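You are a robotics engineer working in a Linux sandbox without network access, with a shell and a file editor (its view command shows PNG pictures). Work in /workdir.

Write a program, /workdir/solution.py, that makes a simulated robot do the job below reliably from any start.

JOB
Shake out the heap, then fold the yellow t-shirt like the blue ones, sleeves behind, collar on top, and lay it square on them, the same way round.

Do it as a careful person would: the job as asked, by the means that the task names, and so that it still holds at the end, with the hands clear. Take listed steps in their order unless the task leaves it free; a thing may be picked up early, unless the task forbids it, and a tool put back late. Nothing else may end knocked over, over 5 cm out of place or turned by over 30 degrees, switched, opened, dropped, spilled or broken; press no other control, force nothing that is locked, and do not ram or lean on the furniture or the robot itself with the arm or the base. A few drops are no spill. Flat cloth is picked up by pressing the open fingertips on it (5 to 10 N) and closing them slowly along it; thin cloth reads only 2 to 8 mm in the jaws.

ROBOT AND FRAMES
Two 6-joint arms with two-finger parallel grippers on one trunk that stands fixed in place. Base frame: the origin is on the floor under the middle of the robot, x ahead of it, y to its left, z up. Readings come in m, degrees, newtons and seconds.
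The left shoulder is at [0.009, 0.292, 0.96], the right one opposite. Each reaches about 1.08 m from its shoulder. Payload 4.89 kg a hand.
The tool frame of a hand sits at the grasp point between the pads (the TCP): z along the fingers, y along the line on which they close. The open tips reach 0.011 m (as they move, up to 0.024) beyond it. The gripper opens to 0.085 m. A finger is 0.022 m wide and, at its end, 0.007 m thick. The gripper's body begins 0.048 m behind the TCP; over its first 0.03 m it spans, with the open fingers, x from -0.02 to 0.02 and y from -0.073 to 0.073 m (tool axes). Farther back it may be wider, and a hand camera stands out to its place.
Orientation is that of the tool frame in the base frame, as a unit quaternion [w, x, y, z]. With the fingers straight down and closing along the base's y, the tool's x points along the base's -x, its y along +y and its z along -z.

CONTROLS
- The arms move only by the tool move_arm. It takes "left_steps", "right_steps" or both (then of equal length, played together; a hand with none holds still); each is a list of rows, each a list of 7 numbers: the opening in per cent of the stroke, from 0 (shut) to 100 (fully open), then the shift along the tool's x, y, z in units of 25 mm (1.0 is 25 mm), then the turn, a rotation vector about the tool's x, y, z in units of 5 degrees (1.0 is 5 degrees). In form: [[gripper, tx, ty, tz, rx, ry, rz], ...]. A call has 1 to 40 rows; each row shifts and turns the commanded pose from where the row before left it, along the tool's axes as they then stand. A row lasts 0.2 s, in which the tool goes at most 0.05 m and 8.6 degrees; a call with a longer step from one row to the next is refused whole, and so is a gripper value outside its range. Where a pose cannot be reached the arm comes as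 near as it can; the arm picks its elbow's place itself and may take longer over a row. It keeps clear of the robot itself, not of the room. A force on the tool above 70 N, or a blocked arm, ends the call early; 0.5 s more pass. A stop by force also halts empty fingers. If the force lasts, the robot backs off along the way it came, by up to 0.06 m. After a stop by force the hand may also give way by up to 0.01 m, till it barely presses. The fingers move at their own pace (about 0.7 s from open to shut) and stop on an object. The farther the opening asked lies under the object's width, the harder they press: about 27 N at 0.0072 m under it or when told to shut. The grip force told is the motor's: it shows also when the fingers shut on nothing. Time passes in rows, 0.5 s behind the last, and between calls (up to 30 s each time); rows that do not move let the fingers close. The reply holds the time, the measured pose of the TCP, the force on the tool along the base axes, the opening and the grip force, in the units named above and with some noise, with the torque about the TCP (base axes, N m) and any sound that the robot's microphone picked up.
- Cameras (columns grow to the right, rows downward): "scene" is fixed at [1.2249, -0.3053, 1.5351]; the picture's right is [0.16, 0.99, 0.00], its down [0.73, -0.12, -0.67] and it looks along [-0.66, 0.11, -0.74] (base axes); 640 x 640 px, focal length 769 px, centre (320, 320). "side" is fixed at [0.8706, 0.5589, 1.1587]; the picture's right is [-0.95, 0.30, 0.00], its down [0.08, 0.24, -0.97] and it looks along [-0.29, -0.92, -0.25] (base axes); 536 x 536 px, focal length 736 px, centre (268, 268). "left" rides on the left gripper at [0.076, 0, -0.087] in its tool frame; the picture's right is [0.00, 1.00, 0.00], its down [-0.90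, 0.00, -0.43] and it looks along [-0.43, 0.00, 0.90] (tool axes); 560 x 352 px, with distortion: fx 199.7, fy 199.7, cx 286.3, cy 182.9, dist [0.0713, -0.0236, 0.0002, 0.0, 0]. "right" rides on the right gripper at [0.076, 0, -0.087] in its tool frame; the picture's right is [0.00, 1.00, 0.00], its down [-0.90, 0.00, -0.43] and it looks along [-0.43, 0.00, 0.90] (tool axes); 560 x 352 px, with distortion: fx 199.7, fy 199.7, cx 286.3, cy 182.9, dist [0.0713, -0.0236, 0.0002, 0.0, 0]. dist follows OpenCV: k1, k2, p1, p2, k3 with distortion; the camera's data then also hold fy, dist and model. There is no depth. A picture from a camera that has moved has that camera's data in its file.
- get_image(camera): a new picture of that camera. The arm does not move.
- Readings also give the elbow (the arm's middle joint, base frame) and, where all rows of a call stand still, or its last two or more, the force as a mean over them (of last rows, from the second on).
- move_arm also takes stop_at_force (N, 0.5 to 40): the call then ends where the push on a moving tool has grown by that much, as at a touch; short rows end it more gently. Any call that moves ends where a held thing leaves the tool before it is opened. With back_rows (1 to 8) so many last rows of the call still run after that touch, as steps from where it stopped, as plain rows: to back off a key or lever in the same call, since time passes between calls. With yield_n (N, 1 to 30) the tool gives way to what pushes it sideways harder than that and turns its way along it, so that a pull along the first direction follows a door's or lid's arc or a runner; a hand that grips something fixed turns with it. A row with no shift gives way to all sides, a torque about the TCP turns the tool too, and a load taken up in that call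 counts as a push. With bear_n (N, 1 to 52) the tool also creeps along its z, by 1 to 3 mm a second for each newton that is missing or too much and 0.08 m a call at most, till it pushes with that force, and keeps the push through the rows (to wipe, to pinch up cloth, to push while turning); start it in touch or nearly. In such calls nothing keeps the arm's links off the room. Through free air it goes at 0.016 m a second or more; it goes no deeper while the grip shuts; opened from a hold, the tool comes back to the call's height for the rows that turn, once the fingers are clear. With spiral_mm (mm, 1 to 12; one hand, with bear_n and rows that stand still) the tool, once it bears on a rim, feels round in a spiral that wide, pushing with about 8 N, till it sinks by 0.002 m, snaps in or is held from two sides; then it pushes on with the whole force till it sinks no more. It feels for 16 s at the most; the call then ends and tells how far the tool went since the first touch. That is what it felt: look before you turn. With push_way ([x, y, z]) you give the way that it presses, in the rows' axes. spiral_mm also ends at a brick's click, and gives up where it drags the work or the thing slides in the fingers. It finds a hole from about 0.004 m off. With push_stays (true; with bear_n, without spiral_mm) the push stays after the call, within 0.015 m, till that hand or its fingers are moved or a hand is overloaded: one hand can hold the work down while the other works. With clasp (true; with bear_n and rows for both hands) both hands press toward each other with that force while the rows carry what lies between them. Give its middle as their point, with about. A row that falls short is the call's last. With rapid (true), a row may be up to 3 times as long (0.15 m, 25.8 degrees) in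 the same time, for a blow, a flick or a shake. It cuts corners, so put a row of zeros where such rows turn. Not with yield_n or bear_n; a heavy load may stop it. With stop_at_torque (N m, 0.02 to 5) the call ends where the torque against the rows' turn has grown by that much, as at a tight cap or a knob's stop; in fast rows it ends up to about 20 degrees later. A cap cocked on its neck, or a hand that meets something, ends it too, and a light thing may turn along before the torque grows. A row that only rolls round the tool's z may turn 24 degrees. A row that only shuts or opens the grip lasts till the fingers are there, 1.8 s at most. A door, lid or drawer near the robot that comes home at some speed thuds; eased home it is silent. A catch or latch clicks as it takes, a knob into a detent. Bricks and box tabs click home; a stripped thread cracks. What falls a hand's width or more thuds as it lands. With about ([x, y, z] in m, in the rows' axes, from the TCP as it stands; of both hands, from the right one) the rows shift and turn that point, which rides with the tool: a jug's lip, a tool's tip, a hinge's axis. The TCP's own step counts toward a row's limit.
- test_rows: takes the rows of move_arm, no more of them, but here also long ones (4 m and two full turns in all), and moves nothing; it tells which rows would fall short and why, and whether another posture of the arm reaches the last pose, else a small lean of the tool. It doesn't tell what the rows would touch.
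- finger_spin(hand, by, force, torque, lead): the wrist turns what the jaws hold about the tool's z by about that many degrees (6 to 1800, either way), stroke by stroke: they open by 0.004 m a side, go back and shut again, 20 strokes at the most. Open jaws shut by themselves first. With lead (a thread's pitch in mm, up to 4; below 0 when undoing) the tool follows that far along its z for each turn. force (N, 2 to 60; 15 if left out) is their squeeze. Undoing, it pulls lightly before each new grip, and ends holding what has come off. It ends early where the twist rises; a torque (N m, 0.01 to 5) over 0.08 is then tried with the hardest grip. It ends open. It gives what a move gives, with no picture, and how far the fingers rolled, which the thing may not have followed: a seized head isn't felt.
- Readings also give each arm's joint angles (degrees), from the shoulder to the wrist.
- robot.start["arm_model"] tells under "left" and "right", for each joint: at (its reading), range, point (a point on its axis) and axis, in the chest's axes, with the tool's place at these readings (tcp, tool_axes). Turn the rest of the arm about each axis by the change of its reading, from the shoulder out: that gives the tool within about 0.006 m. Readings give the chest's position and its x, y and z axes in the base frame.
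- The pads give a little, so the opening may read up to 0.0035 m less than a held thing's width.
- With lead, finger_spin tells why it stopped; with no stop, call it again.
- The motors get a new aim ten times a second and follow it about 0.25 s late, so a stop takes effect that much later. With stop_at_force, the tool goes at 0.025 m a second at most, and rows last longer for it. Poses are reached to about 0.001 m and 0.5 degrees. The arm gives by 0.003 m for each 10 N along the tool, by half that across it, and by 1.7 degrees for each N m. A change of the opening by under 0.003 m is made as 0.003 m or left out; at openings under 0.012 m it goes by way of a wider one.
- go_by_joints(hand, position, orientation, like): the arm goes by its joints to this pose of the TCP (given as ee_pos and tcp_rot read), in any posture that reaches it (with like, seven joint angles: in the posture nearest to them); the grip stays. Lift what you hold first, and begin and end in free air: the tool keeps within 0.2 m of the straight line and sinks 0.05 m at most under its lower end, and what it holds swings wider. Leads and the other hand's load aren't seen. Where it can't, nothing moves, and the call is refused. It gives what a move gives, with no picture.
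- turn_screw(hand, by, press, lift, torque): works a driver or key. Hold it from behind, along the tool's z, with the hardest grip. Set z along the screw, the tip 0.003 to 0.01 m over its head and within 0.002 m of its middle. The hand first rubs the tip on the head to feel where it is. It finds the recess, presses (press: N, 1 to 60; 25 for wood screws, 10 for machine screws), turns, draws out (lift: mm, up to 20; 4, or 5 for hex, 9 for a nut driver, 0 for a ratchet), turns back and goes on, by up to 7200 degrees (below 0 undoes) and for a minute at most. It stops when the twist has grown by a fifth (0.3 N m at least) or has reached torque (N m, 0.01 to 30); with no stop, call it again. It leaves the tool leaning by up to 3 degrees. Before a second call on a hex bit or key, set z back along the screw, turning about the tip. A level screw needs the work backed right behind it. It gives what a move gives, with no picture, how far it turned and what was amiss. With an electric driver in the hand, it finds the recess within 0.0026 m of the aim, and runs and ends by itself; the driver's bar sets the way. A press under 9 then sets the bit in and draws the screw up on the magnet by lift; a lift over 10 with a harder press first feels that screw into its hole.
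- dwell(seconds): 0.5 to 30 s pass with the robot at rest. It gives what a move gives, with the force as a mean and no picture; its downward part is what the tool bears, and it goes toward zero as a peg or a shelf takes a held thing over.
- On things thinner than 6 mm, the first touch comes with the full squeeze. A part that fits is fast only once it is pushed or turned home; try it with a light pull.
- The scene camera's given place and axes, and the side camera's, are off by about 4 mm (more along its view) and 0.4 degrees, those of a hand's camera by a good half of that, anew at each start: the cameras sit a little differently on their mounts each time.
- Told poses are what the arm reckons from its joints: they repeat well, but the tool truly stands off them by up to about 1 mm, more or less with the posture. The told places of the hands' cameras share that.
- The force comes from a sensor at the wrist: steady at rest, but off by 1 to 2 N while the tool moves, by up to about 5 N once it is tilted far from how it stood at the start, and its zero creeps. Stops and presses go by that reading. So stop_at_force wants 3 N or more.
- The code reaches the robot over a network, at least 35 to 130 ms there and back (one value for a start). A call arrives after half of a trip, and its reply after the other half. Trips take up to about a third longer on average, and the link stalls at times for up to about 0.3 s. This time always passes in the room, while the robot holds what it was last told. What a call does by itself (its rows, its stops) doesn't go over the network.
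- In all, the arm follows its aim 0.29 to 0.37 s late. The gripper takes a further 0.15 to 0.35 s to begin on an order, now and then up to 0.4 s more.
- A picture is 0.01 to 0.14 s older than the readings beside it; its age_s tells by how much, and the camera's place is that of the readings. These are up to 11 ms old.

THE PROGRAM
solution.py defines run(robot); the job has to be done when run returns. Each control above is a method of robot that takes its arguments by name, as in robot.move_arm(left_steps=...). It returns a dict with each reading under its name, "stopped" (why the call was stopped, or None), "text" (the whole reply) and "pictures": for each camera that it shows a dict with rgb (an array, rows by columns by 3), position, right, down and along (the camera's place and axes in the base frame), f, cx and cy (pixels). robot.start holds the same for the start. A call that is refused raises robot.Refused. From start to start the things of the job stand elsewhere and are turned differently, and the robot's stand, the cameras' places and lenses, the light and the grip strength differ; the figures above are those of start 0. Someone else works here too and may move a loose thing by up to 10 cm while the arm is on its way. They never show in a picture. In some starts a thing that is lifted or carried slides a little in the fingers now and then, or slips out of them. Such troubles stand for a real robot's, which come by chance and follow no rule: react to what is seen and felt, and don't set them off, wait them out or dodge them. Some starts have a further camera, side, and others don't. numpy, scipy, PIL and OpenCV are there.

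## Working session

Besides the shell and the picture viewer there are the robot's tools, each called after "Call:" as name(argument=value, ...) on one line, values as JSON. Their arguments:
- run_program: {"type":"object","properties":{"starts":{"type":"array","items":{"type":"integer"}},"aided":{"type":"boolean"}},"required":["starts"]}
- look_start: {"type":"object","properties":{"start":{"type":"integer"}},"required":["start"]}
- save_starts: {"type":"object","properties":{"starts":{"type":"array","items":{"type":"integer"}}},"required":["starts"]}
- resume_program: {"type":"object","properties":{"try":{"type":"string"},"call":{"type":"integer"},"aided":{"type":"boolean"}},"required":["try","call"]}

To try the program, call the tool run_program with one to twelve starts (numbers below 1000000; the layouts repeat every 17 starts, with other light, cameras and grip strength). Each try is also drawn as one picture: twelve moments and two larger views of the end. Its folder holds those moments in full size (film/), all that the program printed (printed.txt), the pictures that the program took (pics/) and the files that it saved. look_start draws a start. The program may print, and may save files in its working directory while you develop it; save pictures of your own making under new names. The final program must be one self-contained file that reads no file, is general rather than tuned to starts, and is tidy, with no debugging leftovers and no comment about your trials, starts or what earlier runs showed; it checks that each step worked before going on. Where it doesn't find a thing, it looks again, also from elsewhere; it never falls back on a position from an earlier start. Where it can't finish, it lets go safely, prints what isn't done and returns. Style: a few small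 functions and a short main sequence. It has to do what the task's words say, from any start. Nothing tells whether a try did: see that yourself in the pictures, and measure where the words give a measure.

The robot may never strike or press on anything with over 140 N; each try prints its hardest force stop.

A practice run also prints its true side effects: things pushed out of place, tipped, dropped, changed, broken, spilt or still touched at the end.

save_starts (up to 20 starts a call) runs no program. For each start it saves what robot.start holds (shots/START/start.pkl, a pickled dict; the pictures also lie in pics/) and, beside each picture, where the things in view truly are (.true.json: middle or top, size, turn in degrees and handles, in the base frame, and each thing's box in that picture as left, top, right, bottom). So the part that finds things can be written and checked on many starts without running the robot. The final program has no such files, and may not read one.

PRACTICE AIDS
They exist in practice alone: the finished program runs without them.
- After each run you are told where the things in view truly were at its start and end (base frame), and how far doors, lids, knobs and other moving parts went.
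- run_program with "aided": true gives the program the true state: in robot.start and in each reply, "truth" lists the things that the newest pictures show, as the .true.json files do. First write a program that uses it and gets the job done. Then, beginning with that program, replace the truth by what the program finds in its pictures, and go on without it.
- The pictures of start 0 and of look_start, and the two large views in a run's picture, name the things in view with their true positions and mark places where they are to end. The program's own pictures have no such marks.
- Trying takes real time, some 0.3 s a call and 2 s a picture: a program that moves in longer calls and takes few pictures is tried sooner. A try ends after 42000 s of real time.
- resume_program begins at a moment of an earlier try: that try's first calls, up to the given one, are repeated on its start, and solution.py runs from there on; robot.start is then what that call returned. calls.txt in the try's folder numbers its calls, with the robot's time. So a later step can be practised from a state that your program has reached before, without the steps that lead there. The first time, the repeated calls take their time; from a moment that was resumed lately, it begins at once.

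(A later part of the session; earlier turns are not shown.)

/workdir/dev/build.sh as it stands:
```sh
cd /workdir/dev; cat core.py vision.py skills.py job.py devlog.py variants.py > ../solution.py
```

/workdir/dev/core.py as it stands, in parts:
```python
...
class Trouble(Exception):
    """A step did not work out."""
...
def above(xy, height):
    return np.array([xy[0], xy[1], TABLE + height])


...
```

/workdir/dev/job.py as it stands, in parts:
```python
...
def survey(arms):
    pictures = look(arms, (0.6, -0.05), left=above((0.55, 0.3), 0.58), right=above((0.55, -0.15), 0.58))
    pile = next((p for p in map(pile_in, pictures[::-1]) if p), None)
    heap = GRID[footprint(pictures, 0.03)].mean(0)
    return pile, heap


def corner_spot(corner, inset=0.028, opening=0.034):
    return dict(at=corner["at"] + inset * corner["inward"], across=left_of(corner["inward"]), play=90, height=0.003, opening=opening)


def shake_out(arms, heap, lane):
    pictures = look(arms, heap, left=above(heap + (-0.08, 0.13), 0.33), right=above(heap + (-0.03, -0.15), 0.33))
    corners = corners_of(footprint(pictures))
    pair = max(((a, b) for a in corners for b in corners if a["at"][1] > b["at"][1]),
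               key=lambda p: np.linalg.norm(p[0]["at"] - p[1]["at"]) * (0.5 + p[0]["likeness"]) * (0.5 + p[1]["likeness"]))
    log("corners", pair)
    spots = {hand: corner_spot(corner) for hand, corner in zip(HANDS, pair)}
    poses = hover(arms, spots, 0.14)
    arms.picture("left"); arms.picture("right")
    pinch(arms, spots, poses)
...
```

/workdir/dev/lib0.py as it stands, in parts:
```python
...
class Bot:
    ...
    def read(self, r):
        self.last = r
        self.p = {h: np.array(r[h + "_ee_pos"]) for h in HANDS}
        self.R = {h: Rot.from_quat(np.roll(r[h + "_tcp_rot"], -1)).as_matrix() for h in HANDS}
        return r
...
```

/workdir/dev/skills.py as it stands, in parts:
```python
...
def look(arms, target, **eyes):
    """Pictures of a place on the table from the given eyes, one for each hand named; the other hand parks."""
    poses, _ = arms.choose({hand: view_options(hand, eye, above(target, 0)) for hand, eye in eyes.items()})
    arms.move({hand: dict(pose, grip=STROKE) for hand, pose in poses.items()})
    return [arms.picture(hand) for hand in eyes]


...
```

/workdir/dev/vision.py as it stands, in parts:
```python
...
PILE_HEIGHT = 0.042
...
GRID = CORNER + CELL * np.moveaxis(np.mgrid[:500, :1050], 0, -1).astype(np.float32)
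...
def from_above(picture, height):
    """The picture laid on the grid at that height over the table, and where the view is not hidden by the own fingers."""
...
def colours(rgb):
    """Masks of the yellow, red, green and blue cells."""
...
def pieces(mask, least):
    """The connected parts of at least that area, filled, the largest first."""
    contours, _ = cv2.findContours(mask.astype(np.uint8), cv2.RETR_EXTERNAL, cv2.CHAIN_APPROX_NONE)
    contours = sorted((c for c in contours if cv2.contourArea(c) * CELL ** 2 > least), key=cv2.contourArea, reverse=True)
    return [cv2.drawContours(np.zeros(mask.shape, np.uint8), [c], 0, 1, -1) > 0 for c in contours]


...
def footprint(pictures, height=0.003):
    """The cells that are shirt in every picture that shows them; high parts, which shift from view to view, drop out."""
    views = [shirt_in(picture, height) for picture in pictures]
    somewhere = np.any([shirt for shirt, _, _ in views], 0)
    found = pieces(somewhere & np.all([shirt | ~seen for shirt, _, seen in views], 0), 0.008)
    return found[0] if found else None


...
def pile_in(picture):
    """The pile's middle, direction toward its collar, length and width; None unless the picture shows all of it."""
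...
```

```bash
cd /workdir/dev; python3 - <<'E'
import re
s=open('job.py').read()
s=s.replace('''    pile = next((p for p in map(pile_in, pictures[::-1]) if p), None)
    heap = GRID[footprint(pictures, 0.03)].mean(0)
    return pile, heap
''','''    heap = GRID[footprint(pictures, 0.03)].mean(0)
    return next((p for p in map(pile_in, pictures[::-1]) if p), None) or find_pile(arms, pictures), heap


def find_pile(arms, pictures):
    for _ in range(3):
        views = [from_above(picture, PILE_HEIGHT) for picture in pictures]
        blue = pieces(np.any([colours(rgb)["blue"] & seen for rgb, seen in views], 0), 0.008)
        if not blue:
            break
        place = GRID[blue[0]].mean(0)
        pictures = look(arms, place, right=above(place - (0.03, 0), 0.42))
        pile = pile_in(pictures[0])
        if pile:
            return pile
    raise Trouble("the blue shirts are not to be seen")
''')
open('job.py','w').write(s)
E
sh build.sh; for n in 7 0; do python3 mock2.py $n 2>&1 | cut -c1-220 | tail -32; done
```

```text
[    1s   28.8] 12r l:[0.58, 0.466, 1.219] y-90 l[0, 0] w4.0 F[0, 0, 0] r:[0.58, 0.054, 1.219] y-90 l[6, 6] w4.0 F[0, 0, 0] 
[    1s   32.4] 15r l:[0.3, 0.466, 0.774] y-90 l[-12, 0] w4.0 F[0, 0, 0] r:[0.3, 0.054, 0.774] y-90 l[0, 0] w4.0 F[0, 0, 0] 
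[    1s   34.4]  7r l:[0.308, 0.466, 0.873] y-90 l[-12, 0] w50.0 F[0, 0, 0] r:[0.3, 0.054, 0.874] y-90 l[0, 0] w50.0 F[0, 0, 0] 
[    1s   37.4] 12r l:[0.456, 0.26, 1.188] y0 l[0, 0] w85.0 F[0, 0, 0] r:[0.45, -0.35, 1.1] y0 l[0, 0] w85.0 F[0, 0, 0] 
   pic left
hem (array([0.593, 0.099]), array([0.593, 0.42 ]), array([-1.   ,  0.001]))
[    2s   40.6] 13r l:[0.573, 0.401, 0.832] y-45 l[0, 0] w34.0 F[0, 0, 0] r:[0.573, 0.119, 0.832] y45 l[0, 0] w34.0 F[0, 0, 0] 
[    2s   42.0]  4r l:[0.573, 0.401, 0.743] y-45 l[0, 0] w34.0 F[0, 0, 0] r:[0.573, 0.119, 0.743] y45 l[0, 0] w34.0 F[0, 0, 0] 
[    2s   43.4]  4r l:[0.574, 0.401, 0.743] y-45 l[0, 0] w4.0 F[0, 0, 0] r:[0.573, 0.119, 0.743] y45 l[0, 0] w4.0 F[0, 0, 0] 
[    2s   44.2]  1r l:[0.574, 0.401, 0.755] y-45 l[0, 0] w4.0 F[0, 0, 0] r:[0.573, 0.119, 0.755] y45 l[0, 0] w4.0 F[0, 0, 0] 
[    2s   47.4] 13r l:[0.27, 0.396, 1.209] y-45 l[-18, 0] w4.0 F[0, 0, 0] r:[0.27, 0.124, 1.209] y45 l[0, 0] w4.0 F[0, 0, 0] 
[    2s   48.4]  2r l:[0.27, 0.396, 1.299] y-45 l[-18, 0] w4.0 F[0, 0, 0] r:[0.27, 0.124, 1.299] y45 l[0, 0] w4.0 F[0, 0, 0] 
[    2s   50.6]  8r l:[0.27, 0.396, 1.299] y-45 l[-18, 0] w4.0 F[0, 0, 0] r:[0.27, 0.124, 1.299] y45 l[0, 0] w4.0 F[0, 0, 0] 
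   pic left
[    2s   55.4] 21r l:[0.72, 0.396, 0.751] y-45 l[0, 0] w4.0 F[0, 0, 0] r:[0.72, 0.124, 0.751] y45 l[0, 0] w4.0 F[0, 0, 0] 
[    2s   57.4]  7r l:[0.72, 0.396, 0.851] y-45 l[0, 0] w30.0 F[0, 0, 0] r:[0.72, 0.124, 0.851] y45 l[0, 0] w30.0 F[0, 0, 0] 
[    2s   60.8] 14r l:[0.526, 0.26, 1.188] y0 l[0, 0] w85.0 F[0, 0, 0] r:[0.45, -0.35, 1.1] y-0 l[0, 0] w85.0 F[0, 0, 0] 
   pic left
side 1 {'seq': 'SH', 'close': 'perp', 'tilt': 0} len 0.4328305060162643 sleeve 0.31456211017938185 0.2102920568511625 tip 0.2463630322147546
[    2s   63.6] 11r l:[0.711, 0.111, 0.832] y-0 l[0, 0] w30.0 F[0, 0, 0] r:[0.432, 0.05, 0.832] y-0 l[0, 0] w30.0 F[0, 0, 0] 
[    2s   65.0]  4r l:[0.711, 0.111, 0.743] y-0 l[0, 0] w30.0 F[0, 0, 0] r:[0.432, 0.05, 0.743] y-0 l[0, 0] w30.0 F[0, 0, 0] 
[    2s   66.4]  4r l:[0.711, 0.124, 0.743] y-0 l[0, 0] w4.0 F[0, 0, 0] r:[0.432, 0.063, 0.743] y-0 l[0, 0] w4.0 F[0, 0, 0] 
[    2s   67.2]  1r l:[0.711, 0.124, 0.755] y-0 l[0, 0] w4.0 F[0, 0, 0] r:[0.432, 0.063, 0.755] y-0 l[0, 0] w4.0 F[0, 0, 0] 
[    2s   70.2] 12r l:[0.712, 0.212, 0.754] y-0 l[0, 0] w4.0 F[0, 0, 0] r:[0.432, 0.275, 0.754] y-0 l[0, 0] w4.0 F[0, 0, 0] 
[    2s   72.2]  7r l:[0.712, 0.212, 0.854] y-0 l[0, 0] w30.0 F[0, 0, 0] r:[0.432, 0.275, 0.854] y-0 l[0, 0] w30.0 F[0, 0, 0] 
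[    2s   75.8] 15r l:[0.526, 0.26, 1.188] y-0 l[0, 0] w85.0 F[0, 0, 0] r:[0.45, -0.35, 1.1] y-0 l[0, 0] w85.0 F[0, 0, 0] 
   pic left
side -1 {'seq': 'SH', 'close': 'par', 'tilt': 0} len 0.4328305060162643 sleeve 0.31543775294519016 0.2096946738243608 tip 0.2456400922639954
trouble the cloth lies out of reach
   pic left
   pic scene
END clock 76 cpu 2.2
[    1s   19.6]  1r l:[0.58, 0.464, 1.219] y-90 l[0, 0] w4.0 F[0, 0, 0] r:[0.58, 0.056, 1.219] y-90 l[6, 6] w4.0 F[0, 0, 0] 
   pic left
[    1s   22.6] 12r l:[0.58, 0.464, 1.219] y-90 l[0, 0] w4.0 F[0, 0, 0] r:[0.58, 0.056, 1.219] y-90 l[6, 6] w4.0 F[0, 0, 0] 
[    1s   26.2] 15r l:[0.3, 0.464, 0.774] y-90 l[-12, 0] w4.0 F[0, 0, 0] r:[0.3, 0.056, 0.774] y-90 l[0, 0] w4.0 F[0, 0, 0] 
[    1s   28.2]  7r l:[0.308, 0.464, 0.873] y-90 l[-12, 0] w50.0 F[0, 0, 0] r:[0.3, 0.056, 0.874] y-90 l[0, 0] w50.0 F[0, 0, 0] 
[    1s   31.2] 12r l:[0.456, 0.26, 1.188] y0 l[0, 0] w85.0 F[0, 0, 0] r:[0.45, -0.35, 1.1] y0 l[0, 0] w85.0 F[0, 0, 0] 
   pic left
hem (array([0.593, 0.099]), array([0.593, 0.42 ]), array([-1.   ,  0.001]))
[    1s   34.4] 13r l:[0.573, 0.401, 0.832] y45 l[0, 0] w34.0 F[0, 0, 0] r:[0.573, 0.119, 0.832] y-45 l[0, 0] w34.0 F[0, 0, 0] 
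[    1s   35.8]  4r l:[0.573, 0.401, 0.743] y45 l[0, 0] w34.0 F[0, 0, 0] r:[0.573, 0.119, 0.743] y-45 l[0, 0] w34.0 F[0, 0, 0] 
[    1s   37.2]  4r l:[0.574, 0.401, 0.743] y45 l[0, 0] w4.0 F[0, 0, 0] r:[0.573, 0.119, 0.743] y-45 l[0, 0] w4.0 F[0, 0, 0] 
[    1s   38.0]  1r l:[0.574, 0.401, 0.755] y45 l[0, 0] w4.0 F[0, 0, 0] r:[0.573, 0.119, 0.755] y-45 l[0, 0] w4.0 F[0, 0, 0] 
[    1s   41.2] 13r l:[0.27, 0.396, 1.209] y45 l[-18, 0] w4.0 F[0, 0, 0] r:[0.27, 0.124, 1.209] y-45 l[0, 0] w4.0 F[0, 0, 0] 
   pic left
[    1s   45.6] 19r l:[0.72, 0.396, 0.751] y45 l[0, 0] w4.0 F[0, 0, 0] r:[0.72, 0.124, 0.751] y-45 l[0, 0] w4.0 F[0, 0, 0] 
[    1s   47.6]  7r l:[0.72, 0.396, 0.851] y45 l[0, 0] w30.0 F[0, 0, 0] r:[0.72, 0.124, 0.851] y-45 l[0, 0] w30.0 F[0, 0, 0] 
[    1s   51.0] 14r l:[0.526, 0.26, 1.188] y0 l[0, 0] w85.0 F[0, 0, 0] r:[0.45, -0.35, 1.1] y-0 l[0, 0] w85.0 F[0, 0, 0] 
   pic left
side 1 {'seq': 'SH', 'close': 'par', 'tilt': 40} len 0.4328305060162643 sleeve 0.31456211017938185 0.2102920568511625 tip 0.2463630322147546
[    1s   54.0] 12r l:[0.711, 0.112, 0.832] y90 l[0, 0] w30.0 F[0, 0, 0] r:[0.432, 0.05, 0.832] y90 l[0, 0] w30.0 F[0, 0, 0] 
[    1s   55.4]  4r l:[0.711, 0.112, 0.743] y90 l[0, 0] w30.0 F[0, 0, 0] r:[0.432, 0.05, 0.743] y90 l[0, 0] w30.0 F[0, 0, 0] 
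[    1s   56.8]  4r l:[0.712, 0.112, 0.743] y90 l[0, 0] w4.0 F[0, 0, 0] r:[0.432, 0.05, 0.743] y90 l[0, 0] w4.0 F[0, 0, 0] 
[    1s   57.6]  1r l:[0.712, 0.112, 0.755] y90 l[0, 0] w4.0 F[0, 0, 0] r:[0.432, 0.05, 0.755] y90 l[0, 0] w4.0 F[0, 0, 0] 
[    2s   61.0] 14r l:[0.712, 0.224, 0.754] y90 l[0, -40] w4.0 F[0, 0, 0] r:[0.432, 0.288, 0.754] y90 l[6, -30] w4.0 F[0, 0, 0] 
[    2s   63.0]  7r l:[0.712, 0.25, 0.845] y90 l[6, -36] w30.0 F[0, 0, 0] r:[0.428, 0.308, 0.848] y90 l[0, -18] w30.0 F[0, 0, 0] 
[    2s   66.8] 16r l:[0.526, 0.26, 1.188] y0 l[0, 0] w85.0 F[0, 0, 0] r:[0.45, -0.35, 1.1] y0 l[0, 0] w85.0 F[0, 0, 0] 
   pic left
side -1 {'seq': 'SH', 'close': 'perp', 'tilt': 40} len 0.4328305060162643 sleeve 0.31543775294519016 0.2096946738243608 tip 0.2456400922639954
trouble the cloth lies out of reach
   pic left
   pic scene
END clock 67 cpu 1.7
```

```bash
cd /workdir/dev; cat > variants.py <<'E'
def F(seq, close, tilt, **k): return dict(seq=seq, close=close, tilt=tilt, **k)
VARIANTS = {
 0: dict(flaps=[F("SH","par",40), F("S-H","perp",20)]),
 7: dict(flaps=[F("SH","perp",0), F("S-H","par",0)], hem="diag", shake2=1),
 1: dict(flaps=[F("S-H","par",40), F("S-H","perp",40)], hem="along"),
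 2: dict(flaps=[F("H-S","par",40), F("H-S","perp",40)], hem="cross"),
 4: dict(flaps=[F("P-Q","par",45, pre=30), F("P-Q","perp",45)], shake2=1),
 5: dict(flaps=[F("S-Q","perp",0), F("S-Q","par",0)], hem="diag"),
 8: dict(flaps=[F("M-S","perp",45), F("M-S","par",45, pre=30)], hem="along", shake2=1),
 9: dict(flaps=[F("S-Q","par",50, pre=30), F("S-Q","perp",50)], hem="cross", shake2=1),
 10: dict(flaps=[F("Q-S","perp",45), F("Q-S","par",45, pre=30)], hem="diag"),
 12: dict(flaps=[F("S-H","perp",45, rise=0.5), F("S-H","par",45, rise=0.5)]),
 15: dict(flaps=[F("SH","perp",40, rise=0.5), F("H-S","par",30, rise=0.5)], hem="cross"),
 16: dict(flaps=[F("S-Q","par",40, rise=0.3), F("S-Q","perp",40, rise=0.3)], end=0.68),
}
E
sh build.sh; for n in 0 7 1 2 4 5 8 9 10 12 15 16; do python3 mock2.py $n 2>&1 | cut -c1-200 | grep -E "START|END|trouble|infeas|Error|lane|File" | uniq | head -12; done
```

```text
START 0
lane 0.26
END clock 93 cpu 2.2
START 7
lane 0.26
END clock 104 cpu 2.7
START 1
lane 0.5
END clock 106 cpu 2.3
START 2
lane 0.42698893388976705
END clock 111 cpu 2.8
START 4
lane 0.33446676401041947
END clock 112 cpu 2.6
START 5
lane 0.5
END clock 109 cpu 2.3
START 8
lane 0.4635562109659598
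   infeasible {'left': array([0.27 , 0.6  , 1.179]), 'right': array([0.27 , 0.327, 1.179])}
END clock 110 cpu 2.5
START 9
lane 0.43898654317349634
   infeasible {'left': array([0.27 , 0.575, 1.179]), 'right': array([0.27 , 0.303, 1.179])}
END clock 118 cpu 3.0
START 10
lane 0.26
END clock 107 cpu 2.0
START 12
lane 0.5552432080600187
END clock 108 cpu 2.2
START 15
lane 0.26
END clock 96 cpu 1.8
START 16
lane 0.5800851341399298
   infeasible {'left': array([0.68 , 0.715, 0.751]), 'right': array([0.68 , 0.445, 0.751])}
   infeasible {'left': array([0.68 , 0.715, 0.752]), 'right': array([0.68 , 0.445, 0.752])}
   infeasible {'left': array([0.68 , 0.715, 0.751]), 'right': array([0.68 , 0.445, 0.751])}
   infeasible {'left': array([0.68 , 0.715, 0.752]), 'right': array([0.68 , 0.445, 0.752])}
END clock 107 cpu 2.7
```

Call:
run_program(starts=[0,7,1,2,4,5,8,9,10,12,15,16], aided=true)

```text
start 0: the simulator could not run this start; take another

start 7: the simulator could not run this start; take another

start 1: the program ran to its end; ended at 96 s after 45 calls; force stops 0; side effects: none; picture: runs/005_start1/film.png
truly, at the start (base frame, m): small yellow t-shirt middle [0.815, 0.093, 0.772], its own corners (two of the hem, then the upper outer ends) [[0.737, 0.081, 0.741], [0.808, 0.096, 0.741], [0.874, 0.0, 0.741], [0.753, 0.165, 0.741]], the middle of its top edge [0.901, 0.079, 0.745], 21% lying open; folded blue t-shirt middle [0.577, 0.184, 0.771], turned -88.0 degrees; folded blue t-shirt middle [0.576, 0.176, 0.75], turned -91.0 degrees
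truly, at the end (base frame, m): small yellow t-shirt middle [0.526, 0.526, 0.747], its own corners (two of the hem, then the upper outer ends) [[0.736, 0.656, 0.743], [0.697, 0.344, 0.742], [0.448, 0.478, 0.76], [0.449, 0.666, 0.748]], the middle of its top edge [0.332, 0.497, 0.742], 72% lying open; folded blue t-shirt middle [0.577, 0.184, 0.771], turned -88.0 degrees; folded blue t-shirt middle [0.576, 0.176, 0.75], turned -91.0 degrees
trouble the fingers shut on nothing

start 2: the program ran to its end; ended at 155 s after 65 calls; force stops 0; side effects: none; picture: runs/005_start2/film.png
truly, at the start (base frame, m): small yellow t-shirt middle [0.677, -0.077, 0.772], its own corners (two of the hem, then the upper outer ends) [[0.599, -0.091, 0.741], [0.67, -0.074, 0.741], [0.738, -0.168, 0.741], [0.613, -0.007, 0.741]], the middle of its top edge [0.763, -0.088, 0.745], 20% lying open; folded blue t-shirt middle [0.432, 0.054, 0.771], turned -69.0 degrees; folded blue t-shirt middle [0.435, 0.048, 0.75], turned -72.0 degrees
truly, at the end (base frame, m): small yellow t-shirt middle [0.527, 0.411, 0.749], its own corners (two of the hem, then the upper outer ends) [[0.742, 0.472, 0.762], [0.712, 0.307, 0.742], [0.448, 0.352, 0.765], [0.451, 0.44, 0.76]], the middle of its top edge [0.329, 0.391, 0.742], 53% lying open

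start 4: the simulator could not run this start; take another

start 5: the simulator could not run this start; take another

start 8: the program ran to its end; ended at 91 s after 47 calls; force stops 0; side effects: none; picture: runs/005_start8/film.png
truly, at the start (base frame, m): small yellow t-shirt middle [0.743, 0.08, 0.772], its own corners (two of the hem, then the upper outer ends) [[0.664, 0.084, 0.741], [0.737, 0.084, 0.741], [0.781, -0.024, 0.741], [0.697, 0.162, 0.741]], the middle of its top edge [0.824, 0.048, 0.745], 21% lying open; folded blue t-shirt middle [0.526, 0.113, 0.771], turned -96.0 degrees; folded blue t-shirt middle [0.523, 0.1, 0.75], turned -98.0 degrees
truly, at the end (base frame, m): small yellow t-shirt middle [0.527, 0.456, 0.747], its own corners (two of the hem, then the upper outer ends) [[0.735, 0.599, 0.742], [0.715, 0.293, 0.742], [0.46, 0.284, 0.743], [0.444, 0.608, 0.748]], the middle of its top edge [0.329, 0.444, 0.742], 77% lying open; folded blue t-shirt middle [0.526, 0.113, 0.771], turned -96.0 degrees; folded blue t-shirt middle [0.523, 0.1, 0.75], turned -98.0 degrees
trouble the fingers shut on nothing

start 9: the program ran to its end; ended at 144 s after 67 calls; force stops 0; side effects: none; picture: runs/005_start9/film.png
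truly, at the start (base frame, m): small yellow t-shirt middle [0.676, -0.035, 0.772], its own corners (two of the hem, then the upper outer ends) [[0.6, -0.057, 0.741], [0.668, -0.033, 0.741], [0.746, -0.121, 0.741], [0.605, 0.028, 0.741]], the middle of its top edge [0.763, -0.039, 0.745], 21% lying open; folded blue t-shirt middle [0.381, 0.062, 0.771], turned -66.0 degrees; folded blue t-shirt middle [0.383, 0.053, 0.75], turned -69.0 degrees
truly, at the end (base frame, m): small yellow t-shirt middle [0.511, 0.42, 0.75], its own corners (two of the hem, then the upper outer ends) [[0.701, 0.565, 0.746], [0.679, 0.339, 0.764], [0.428, 0.381, 0.752], [0.417, 0.46, 0.753]], the middle of its top edge [0.319, 0.418, 0.742], 51% lying open; green napkin middle [0.685, 0.914, 0.761], its own corners [[0.648, 0.926, 0.741], [0.584, 0.853, 0.741], [0.755, 0.764, 0.741], [0.759, 1.008, 0.741]], 33% lying open
trouble the fingers shut on nothing

start 10: the simulator could not run this start; take another

start 12: the simulator could not run this start; take another

start 15: the program crashed; ended at 43 s after 21 calls; force stops 0; side effects: child tee on the floor; picture: runs/005_start15/film.png
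truly, at the start (base frame, m): small yellow t-shirt middle [0.859, -0.206, 0.772], its own corners (two of the hem, then the upper outer ends) [[0.784, -0.181, 0.741], [0.854, -0.201, 0.741], [0.869, -0.316, 0.741], [0.837, -0.115, 0.741]], the middle of its top edge [0.929, -0.258, 0.745], 20% lying open; folded blue t-shirt middle [0.5, -0.195, 0.771], turned -88.0 degrees; folded blue t-shirt middle [0.5, -0.202, 0.75], turned -90.0 degrees
truly, at the end (base frame, m): small yellow t-shirt middle [0.349, 0.287, 0.017], its own corners (two of the hem, then the upper outer ends) [[0.422, 0.403, 0.043], [0.387, 0.141, 0.005], [0.319, 0.077, 0.002], [0.399, 0.471, 0.009]], the middle of its top edge [0.267, 0.305, 0.004], 31% lying open; folded blue t-shirt middle [0.5, -0.195, 0.771], turned -88.0 degrees; folded blue t-shirt middle [0.5, -0.202, 0.75], turned -90.0 degrees
Traceback (most recent call last):
  File "solution.py", line 608, in run
    lay_out(arms, lane)
    ~~~~~~~^^^^^^^^^^^^
  File "solution.py", line 525, in lay_out
    hem = find_hem(mask)
  File "solution.py", line 345, in find_hem
    corners = corners_of(mask)
  File "solution.py", line 322, in corners_of
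    points = outline(mask)
  File "solution.py", line 310, in outline
    contour = max(cv2.findContours(mask.astype(np.uint8), cv2.RETR_EXTERNAL, cv2.CHAIN_APPROX_NONE)[0], key=len)
                                   ^^^^^^^^^^^
AttributeError: 'NoneType' object has no attribute 'astype'

start 16: the simulator could not run this start; take another
```

```bash
cd /workdir; ls runs; ls runs/005_start2 runs/005_start2/pics | head -80; ls runs/005_start0 2>/dev/null; cut -c1-260 runs/005_start2/log.txt
```

```text
002_start0
003_start0
003_start2
003_start7
004_start0
004_start1
004_start10
004_start12
004_start15
004_start16
004_start2
004_start4
004_start5
004_start7
004_start8
004_start9
005_start0
005_start1
005_start10
005_start12
005_start15
005_start16
005_start2
005_start4
005_start5
005_start7
005_start8
005_start9
runs/005_start2:
calls.txt
film
film.png
log.txt
pics
printed.txt
solution.py

runs/005_start2/pics:
000_left.json
000_left.png
000_right.json
000_right.png
000_scene.json
000_scene.png
000_side.json
000_side.png
002_left.json
002_left.png
003_right.json
003_right.png
006_right.json
006_right.png
009_left.json
009_left.png
010_right.json
010_right.png
012_left.json
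012_left.png
013_right.json
013_right.png
023_left.json
023_left.png
030_left.json
030_left.png
039_left.json
039_left.png
045_left.json
045_left.png
055_left.json
055_left.png
066_left.json
066_left.png
076_left.json
076_left.png
086_left.json
086_left.png
log.txt
pics
printed.txt
solution.py
layout 2 {'flaps': [{'seq': 'H-S', 'close': 'par', 'tilt': 40}, {'seq': 'H-S', 'close': 'perp', 'tilt': 40}], 'hem': 'cross'}
[    5s    1.8]  5r l:[0.621, 0.242, 1.221] y0 l[-3, -31] w85.2 F[-1.0, 1.0, -0.1] r:[0.622, -0.13, 1.206] y-0 l[-2, 10] w85.2 F[-0.9, 0.4, -1.0] 
   truth left {'centre': [0.677, -0.077, 0.772], 'corners': [[0.781, -0.108, 0.742], [0.594, 0.013, 0.743], [0.57, -0.039, 0.744], [0.739, -0.187, 0.748]], 'top_z': 0.851, 'own_corners': [[0.599, -0.091, 0.741], [0.67, -0.074, 0.741], [0.738, -0.168, 0.741], [
   truth right {'centre': [0.677, -0.077, 0.772], 'corners': [[0.781, -0.108, 0.742], [0.594, 0.013, 0.743], [0.57, -0.039, 0.744], [0.739, -0.187, 0.748]], 'top_z': 0.851, 'own_corners': [[0.599, -0.091, 0.741], [0.67, -0.074, 0.741], [0.738, -0.168, 0.741], 
[   20s    6.8] 13r l:[0.45, 0.8, 1.1] y0 l[0, 0] w85.2 F[-0.2, 0.2, 0.0] r:[0.487, 0.045, 1.044] y0 l[-3, 0] w85.2 F[0.3, -0.6, -0.7] 
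   truth right {'centre': [0.677, -0.077, 0.772], 'corners': [[0.781, -0.108, 0.742], [0.594, 0.013, 0.743], [0.57, -0.039, 0.744], [0.739, -0.187, 0.748]], 'top_z': 0.851, 'own_corners': [[0.599, -0.091, 0.741], [0.67, -0.074, 0.741], [0.738, -0.168, 0.741], 
pile {'middle': array([0.427, 0.048]), 'along': array([0.933, 0.361]), 'length': 0.21085774493217468, 'width': 0.17837808620929718, 'ends': [np.float32(2.1690824), np.float32(1.0028871)]} heap [ 0.675 -0.081]
lane 0.40905701694002955
[   37s   12.3] 18r l:[0.682, 0.01, 0.973] y-0 l[6, -21] w85.2 F[-0.5, 0.1, 0.8] r:[0.717, -0.184, 0.966] y-0 l[-2, 24] w85.2 F[-0.5, 0.1, -1.2] 
   truth left {'centre': [0.677, -0.077, 0.772], 'corners': [[0.781, -0.108, 0.742], [0.594, 0.013, 0.743], [0.57, -0.039, 0.744], [0.739, -0.187, 0.748]], 'top_z': 0.851, 'own_corners': [[0.599, -0.091, 0.741], [0.67, -0.074, 0.741], [0.738, -0.168, 0.741], [
   truth right {'centre': [0.677, -0.077, 0.772], 'corners': [[0.781, -0.108, 0.742], [0.594, 0.013, 0.743], [0.57, -0.039, 0.744], [0.739, -0.187, 0.748]], 'top_z': 0.851, 'own_corners': [[0.599, -0.091, 0.741], [0.67, -0.074, 0.741], [0.738, -0.168, 0.741], 
corners ({'at': array([0.597, 0.009]), 'inward': array([ 0.645, -0.764]), 'likeness': np.float64(0.9003164763901594)}, {'at': array([ 0.738, -0.188]), 'inward': array([-0.122,  0.992]), 'likeness': np.float64(0.9698262493486844)})
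[   53s   16.9] 12r l:[0.614, -0.012, 0.882] y-50 l[0, 0] w34.0 F[-0.2, -0.5, 0.5] r:[0.735, -0.161, 0.883] y-83 l[0, 0] w34.0 F[0.1, -0.2, 0.1] 
   truth left {'centre': [0.677, -0.077, 0.772], 'corners': [[0.781, -0.108, 0.742], [0.594, 0.013, 0.743], [0.57, -0.039, 0.744], [0.739, -0.187, 0.748]], 'top_z': 0.851, 'own_corners': [[0.599, -0.091, 0.741], [0.67, -0.074, 0.741], [0.738, -0.168, 0.741], [
   truth right {'centre': [0.677, -0.077, 0.772], 'corners': [[0.781, -0.108, 0.742], [0.594, 0.013, 0.743], [0.57, -0.039, 0.744], [0.739, -0.187, 0.748]], 'top_z': 0.851, 'own_corners': [[0.599, -0.091, 0.741], [0.67, -0.074, 0.741], [0.738, -0.168, 0.741], 
[   93s   19.0]  5r l:[0.615, -0.012, 0.744] y-50 l[0, 0] w34.0 F[-0.7, 0.8, 5.6] r:[0.735, -0.161, 0.743] y-83 l[0, 0] w34.0 F[-0.1, 0.3, 0.7] 
[  269s   21.8]  4r l:[0.615, -0.012, 0.745] y-50 l[0, 0] w4.4 F[-0.7, 1.0, 6.0] r:[0.736, -0.16, 0.744] y-83 l[0, 0] w4.0 F[0.9, 0.0, 6.0] 
[  330s   22.8]  1r l:[0.615, -0.012, 0.755] y-50 l[0, 0] w4.4 F[-0.4, 0.2, -0.3] r:[0.735, -0.161, 0.751] y-83 l[0, 0] w4.0 F[-0.1, 0.0, 0.0] 
[  620s   28.5] 20r l:[0.579, 0.534, 1.22] y-90 l[0, 0] w4.0 F[-0.2, -0.6, -0.1] r:[0.58, 0.284, 1.219] y-90 l[18, 18] w3.6 F[-0.3, 0.5, -1.1] 
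[ 1085s   33.0] 16r l:[0.578, 0.617, 1.22] y-90 l[0, 0] w4.0 F[0.1, -2.1, -0.2] r:[0.58, 0.2, 1.22] y-90 l[18, 18] w3.6 F[0.3, 2.5, -1.8] stopped in row 10 (right hand): the force on the tool changed by as much as was asked; the commanded pose now lies on the 
[ 1239s   34.9]  1r l:[0.581, 0.611, 1.22] y-90 l[0, 0] w4.0 F[-0.5, -0.6, 0.6] r:[0.58, 0.208, 1.219] y-90 l[18, 18] w3.6 F[-0.7, 1.3, -1.0] 
   truth left {'centre': [0.575, 0.432, 1.139], 'corners': [[0.584, 0.184, 1.221], [0.585, 0.633, 1.219], [0.557, 0.624, 1.185], [0.578, 0.188, 1.217]], 'top_z': 1.234, 'own_corners': [[0.563, 0.573, 0.95], [0.573, 0.278, 0.959], [0.579, 0.2, 1.221], [0.581, 0
[ 1531s   38.4] 12r l:[0.58, 0.611, 1.219] y-90 l[0, 0] w4.0 F[0.2, -0.5, -0.4] r:[0.58, 0.208, 1.219] y-90 l[18, 18] w3.6 F[-0.6, 0.5, -1.3] 
[ 1865s   42.2] 15r l:[0.3, 0.611, 0.775] y-90 l[0, 0] w4.0 F[0.1, -0.5, 0.5] r:[0.3, 0.207, 0.774] y-90 l[0, 0] w3.6 F[0.0, 0.5, -0.4] 
[ 2011s   45.1]  7r l:[0.301, 0.612, 0.875] y-90 l[0, 0] w50.4 F[-0.7, 0.1, 0.5] r:[0.3, 0.208, 0.874] y-90 l[0, 0] w50.4 F[0.1, 0.1, -0.5] 
[ 2020s   48.8] 14r l:[0.456, 0.408, 1.187] y0 l[0, 0] w85.2 F[0.0, -0.2, 0.2] r:[0.45, -0.35, 1.1] y0 l[0, 0] w85.2 F[-0.1, 0.4, -0.2] 
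   truth left {'centre': [0.364, 0.427, 0.747], 'corners': [[0.545, 0.272, 0.742], [0.544, 0.585, 0.742], [0.281, 0.622, 0.756], [0.289, 0.184, 0.755]], 'top_z': 0.776, 'own_corners': [[0.544, 0.585, 0.742], [0.545, 0.272, 0.742], [0.289, 0.198, 0.759], [0.295
hem (array([0.546, 0.273]), array([0.544, 0.581]), array([-1.   , -0.006]))
[ 2040s   54.0] 16r l:[0.524, 0.561, 0.831] y0 l[0, 0] w34.0 F[-0.1, 0.2, 0.7] r:[0.527, 0.291, 0.831] y0 l[0, 0] w33.6 F[0.4, -0.1, 0.4] 
[ 2071s   55.7]  4r l:[0.524, 0.562, 0.743] y0 l[0, 0] w34.0 F[-0.2, -0.1, 1.1] r:[0.527, 0.292, 0.744] y0 l[0, 0] w33.6 F[0.1, 0.4, -0.3] 
[ 2266s   64.3]  4r l:[0.525, 0.561, 0.742] y0 l[0, 0] w5.2 F[0.5, -1.4, 6.0] r:[0.528, 0.294, 0.742] y0 l[0, 0] w2.8 F[-1.0, 0.7, 6.3] 
[ 2319s   66.7]  1r l:[0.524, 0.561, 0.752] y0 l[0, 0] w3.2 F[-0.2, -1.7, 0.5] r:[0.527, 0.293, 0.75] y0 l[0, 0] w2.8 F[0.5, 1.1, -0.1] 
[ 2392s   70.4] 13r l:[0.27, 0.538, 1.209] y0 l[-12, 0] w3.2 F[-0.1, 0.3, -0.4] r:[0.27, 0.281, 1.209] y0 l[0, 0] w2.8 F[-0.8, 0.7, -0.8] 
   truth left {'centre': [0.253, 0.423, 1.022], 'corners': [[0.297, 0.23, 0.911], [0.276, 0.595, 0.932], [0.211, 0.594, 0.939], [0.252, 0.238, 0.902]], 'top_z': 1.222, 'own_corners': [[0.29, 0.549, 1.2], [0.287, 0.272, 1.201], [0.292, 0.244, 0.914], [0.257, 0.
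[ 2495s   76.1] 19r l:[0.72, 0.538, 0.751] y0 l[0, 0] w3.2 F[-1.2, -0.6, 0.6] r:[0.719, 0.279, 0.75] y0 l[6, 12] w2.8 F[0.0, 0.3, -0.4] 
[ 2532s   78.9]  7r l:[0.72, 0.539, 0.851] y0 l[0, 0] w30.4 F[-0.2, -0.1, 0.0] r:[0.715, 0.271, 0.849] y0 l[6, 12] w29.6 F[-0.2, 0.7, -1.2] 
[ 2542s   83.7] 16r l:[0.526, 0.409, 1.187] y0 l[0, 0] w85.2 F[-0.1, -0.1, 0.7] r:[0.449, -0.349, 1.102] y-0 l[0, 0] w85.2 F[-1.0, 0.6, -0.9] 
   truth left {'centre': [0.515, 0.416, 0.745], 'corners': [[0.737, 0.267, 0.742], [0.744, 0.559, 0.742], [0.364, 0.581, 0.749], [0.362, 0.258, 0.749]], 'top_z': 0.779, 'own_corners': [[0.744, 0.559, 0.742], [0.737, 0.267, 0.742], [0.443, 0.236, 0.752], [0.435
side 1 {'seq': 'H-S', 'close': 'par', 'tilt': 40} len 0.43755140252108465 sleeve 0.3121269737194162 0.17843699943575533 tip 0.19448764370685562
[ 2551s   87.2] 12r l:[0.708, 0.278, 0.831] y90 l[0, 0] w29.6 F[-0.3, -0.4, 0.8] r:[0.449, -0.349, 1.102] y-0 l[0, 0] w85.2 F[-0.3, -0.3, -0.8] 
[ 2563s   88.7]  4r l:[0.709, 0.278, 0.743] y90 l[0, 0] w29.6 F[-0.3, -0.2, 1.9] r:[0.45, -0.349, 1.102] y-0 l[0, 0] w85.2 F[-0.5, -0.3, -1.1] 
[ 2610s   91.3]  4r l:[0.709, 0.278, 0.743] y90 l[0, 0] w2.8 F[-1.1, 0.1, 5.0] r:[0.449, -0.349, 1.102] y-0 l[0, 0] w85.2 F[-0.7, -0.1, -0.9] 
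[ 2632s   92.2]  1r l:[0.709, 0.278, 0.752] y90 l[0, 0] w2.8 F[-0.4, -0.2, 0.2] r:[0.45, -0.349, 1.102] y-0 l[0, 0] w85.2 F[-0.6, 0.0, -1.0] 
[ 2681s   94.3]  6r l:[0.708, 0.358, 0.754] y90 l[0, -40] w2.8 F[-0.7, -0.2, 1.5] r:[0.45, -0.349, 1.102] y-0 l[0, 0] w85.2 F[-0.1, -0.2, 0.1] 
[ 2722s   97.1]  7r l:[0.708, 0.384, 0.844] y90 l[0, -40] w29.6 F[-1.1, 0.7, 0.0] r:[0.45, -0.349, 1.102] y-0 l[0, 0] w85.2 F[0.1, -0.3, -0.5] 
[ 2733s  100.7] 13r l:[0.526, 0.409, 1.188] y0 l[0, 0] w85.2 F[0.1, 0.0, 0.6] r:[0.45, -0.351, 1.099] y-0 l[0, 0] w85.2 F[-0.6, 0.1, -0.2] 
   truth left {'centre': [0.525, 0.419, 0.746], 'corners': [[0.746, 0.569, 0.742], [0.366, 0.573, 0.749], [0.372, 0.268, 0.751], [0.727, 0.336, 0.754]], 'top_z': 0.777, 'own_corners': [[0.746, 0.569, 0.742], [0.717, 0.329, 0.758], [0.473, 0.233, 0.752], [0.437
[ 2743s  104.1] 12r l:[0.431, 0.232, 0.831] y90 l[0, 0] w30.4 F[0.0, 0.2, 0.5] r:[0.45, -0.351, 1.099] y-0 l[0, 0] w85.2 F[-0.7, -0.2, -0.7] 
[ 2758s  105.7]  4r l:[0.432, 0.231, 0.743] y90 l[0, 0] w30.4 F[-0.5, -0.1, 5.0] r:[0.45, -0.351, 1.099] y-0 l[0, 0] w85.2 F[0.1, -0.2, -0.5] 
[ 2903s  112.9]  4r l:[0.432, 0.231, 0.744] y90 l[0, 0] w3.2 F[0.7, -1.2, 6.2] r:[0.45, -0.351, 1.099] y-0 l[0, 0] w85.2 F[0.1, -0.2, -0.4] 
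[ 2924s  113.9]  1r l:[0.431, 0.231, 0.754] y90 l[0, 0] w3.2 F[0.3, -0.5, 0.3] r:[0.45, -0.351, 1.099] y-0 l[0, 0] w85.2 F[0.0, -0.1, -0.3] 
[ 2988s  117.1] 12r l:[0.431, 0.406, 0.755] y90 l[0, -40] w3.2 F[-1.2, -0.3, 3.8] r:[0.45, -0.351, 1.099] y-0 l[0, 0] w85.2 F[-0.4, -0.2, -0.1] 
[ 3028s  119.8]  7r l:[0.431, 0.431, 0.845] y90 l[0, -40] w30.0 F[-1.4, 0.1, 0.1] r:[0.45, -0.35, 1.098] y-0 l[0, 0] w85.2 F[0.0, 0.2, -0.2] 
[ 3037s  123.4] 13r l:[0.526, 0.408, 1.189] y0 l[0, 0] w85.2 F[-0.2, -0.3, 0.2] r:[0.45, -0.351, 1.099] y-0 l[0, 0] w85.2 F[-0.7, -0.1, 0.3] 
   truth left {'centre': [0.525, 0.44, 0.747], 'corners': [[0.746, 0.569, 0.742], [0.366, 0.572, 0.749], [0.318, 0.358, 0.756], [0.726, 0.292, 0.747]], 'top_z': 0.779, 'own_corners': [[0.746, 0.569, 0.742], [0.712, 0.308, 0.742], [0.453, 0.371, 0.761], [0.437,
side -1 {'seq': 'H-S', 'close': 'perp', 'tilt': 40} len 0.43755140252108465 sleeve 0.3053172532703795 0.18557184931621415 tip 0.21154689724858738
[ 3044s  126.4] 10r l:[0.708, 0.542, 0.833] y-0 l[0, 0] w30.0 F[-0.3, -0.4, 0.9] r:[0.45, -0.351, 1.099] y-0 l[0, 0] w85.2 F[-0.2, -0.2, -0.4] 
[ 3058s  128.0]  4r l:[0.708, 0.543, 0.744] y-0 l[0, 0] w30.0 F[-0.4, -0.4, 1.4] r:[0.45, -0.351, 1.099] y-0 l[0, 0] w85.2 F[0.5, -0.4, -0.3] 
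[ 3087s  129.6]  4r l:[0.708, 0.53, 0.743] y-0 l[0, 0] w4.0 F[-0.4, 1.3, 4.7] r:[0.45, -0.351, 1.099] y-0 l[0, 0] w85.2 F[0.3, -0.6, -0.3] 
[ 3107s  130.6]  1r l:[0.708, 0.529, 0.753] y-0 l[0, 0] w4.0 F[0.0, 0.1, 0.3] r:[0.45, -0.35, 1.099] y-0 l[0, 0] w85.2 F[0.2, -0.5, -0.7] 
[ 3142s  132.6]  6r l:[0.709, 0.473, 0.753] y-0 l[0, 40] w4.0 F[-0.2, -0.5, 2.3] r:[0.45, -0.351, 1.099] y-0 l[0, 0] w85.2 F[-0.3, -0.1, -0.8] 
[ 3173s  135.3]  7r l:[0.708, 0.448, 0.844] y-0 l[0, 40] w30.0 F[0.3, -0.3, 1.7] r:[0.45, -0.351, 1.098] y-0 l[0, 0] w85.2 F[0.2, -0.5, -0.7] 
[ 3178s  138.1]  9r l:[0.526, 0.407, 1.188] y0 l[0, 0] w85.2 F[0.1, -0.1, 0.5] r:[0.45, -0.351, 1.099] y-0 l[0, 0] w85.2 F[0.6, -0.4, -0.3] 
   truth left {'centre': [0.528, 0.434, 0.748], 'corners': [[0.748, 0.496, 0.745], [0.38, 0.573, 0.751], [0.318, 0.359, 0.756], [0.726, 0.292, 0.747]], 'top_z': 0.779, 'own_corners': [[0.748, 0.485, 0.753], [0.712, 0.308, 0.742], [0.453, 0.371, 0.761], [0.451,
[ 3184s  140.9]  9r l:[0.438, 0.597, 0.833] y-0 l[0, 0] w30.0 F[-0.5, -0.8, 0.6] r:[0.45, -0.351, 1.099] y-0 l[0, 0] w85.2 F[-0.1, -1.0, -1.0] 
[ 3195s  142.5]  4r l:[0.439, 0.598, 0.744] y-0 l[0, 0] w30.0 F[0.4, -0.4, 2.6] r:[0.45, -0.351, 1.099] y-0 l[0, 0] w85.2 F[-0.2, 0.0, 0.2] 
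[ 3221s  144.0]  4r l:[0.439, 0.585, 0.744] y-0 l[0, 0] w3.6 F[-0.2, 1.7, 4.6] r:[0.45, -0.351, 1.099] y-0 l[0, 0] w85.2 F[0.0, -0.2, 0.2] 
[ 3241s  145.0]  1r l:[0.438, 0.584, 0.754] y-0 l[0, 0] w3.2 F[0.4, 0.4, 0.3] r:[0.45, -0.35, 1.099] y-0 l[0, 0] w85.2 F[-0.4, 0.0, -0.2] 
[ 3312s  148.3] 12r l:[0.439, 0.42, 0.753] y-0 l[0, 40] w2.8 F[0.4, 0.0, 2.9] r:[0.45, -0.351, 1.099] y-0 l[0, 0] w85.2 F[-0.6, -0.1, -0.6] 
[ 3358s  151.1]  7r l:[0.439, 0.395, 0.844] y-0 l[0, 40] w30.0 F[-0.2, -1.1, 1.6] r:[0.45, -0.351, 1.098] y-0 l[0, 0] w85.2 F[0.0, 0.3, -0.1] 
[ 3365s  154.3]  8r l:[0.526, 0.408, 1.188] y0 l[0, 0] w85.2 F[-0.3, -0.5, 0.5] r:[0.448, -0.351, 1.098] y-0 l[0, 0] w85.2 F[-0.1, 0.0, 0.3] 
   truth left {'centre': [0.527, 0.411, 0.749], 'corners': [[0.747, 0.498, 0.746], [0.336, 0.484, 0.751], [0.319, 0.347, 0.755], [0.727, 0.291, 0.746]], 'top_z': 0.786, 'own_corners': [[0.742, 0.472, 0.762], [0.712, 0.307, 0.742], [0.448, 0.352, 0.765], [0.451
```

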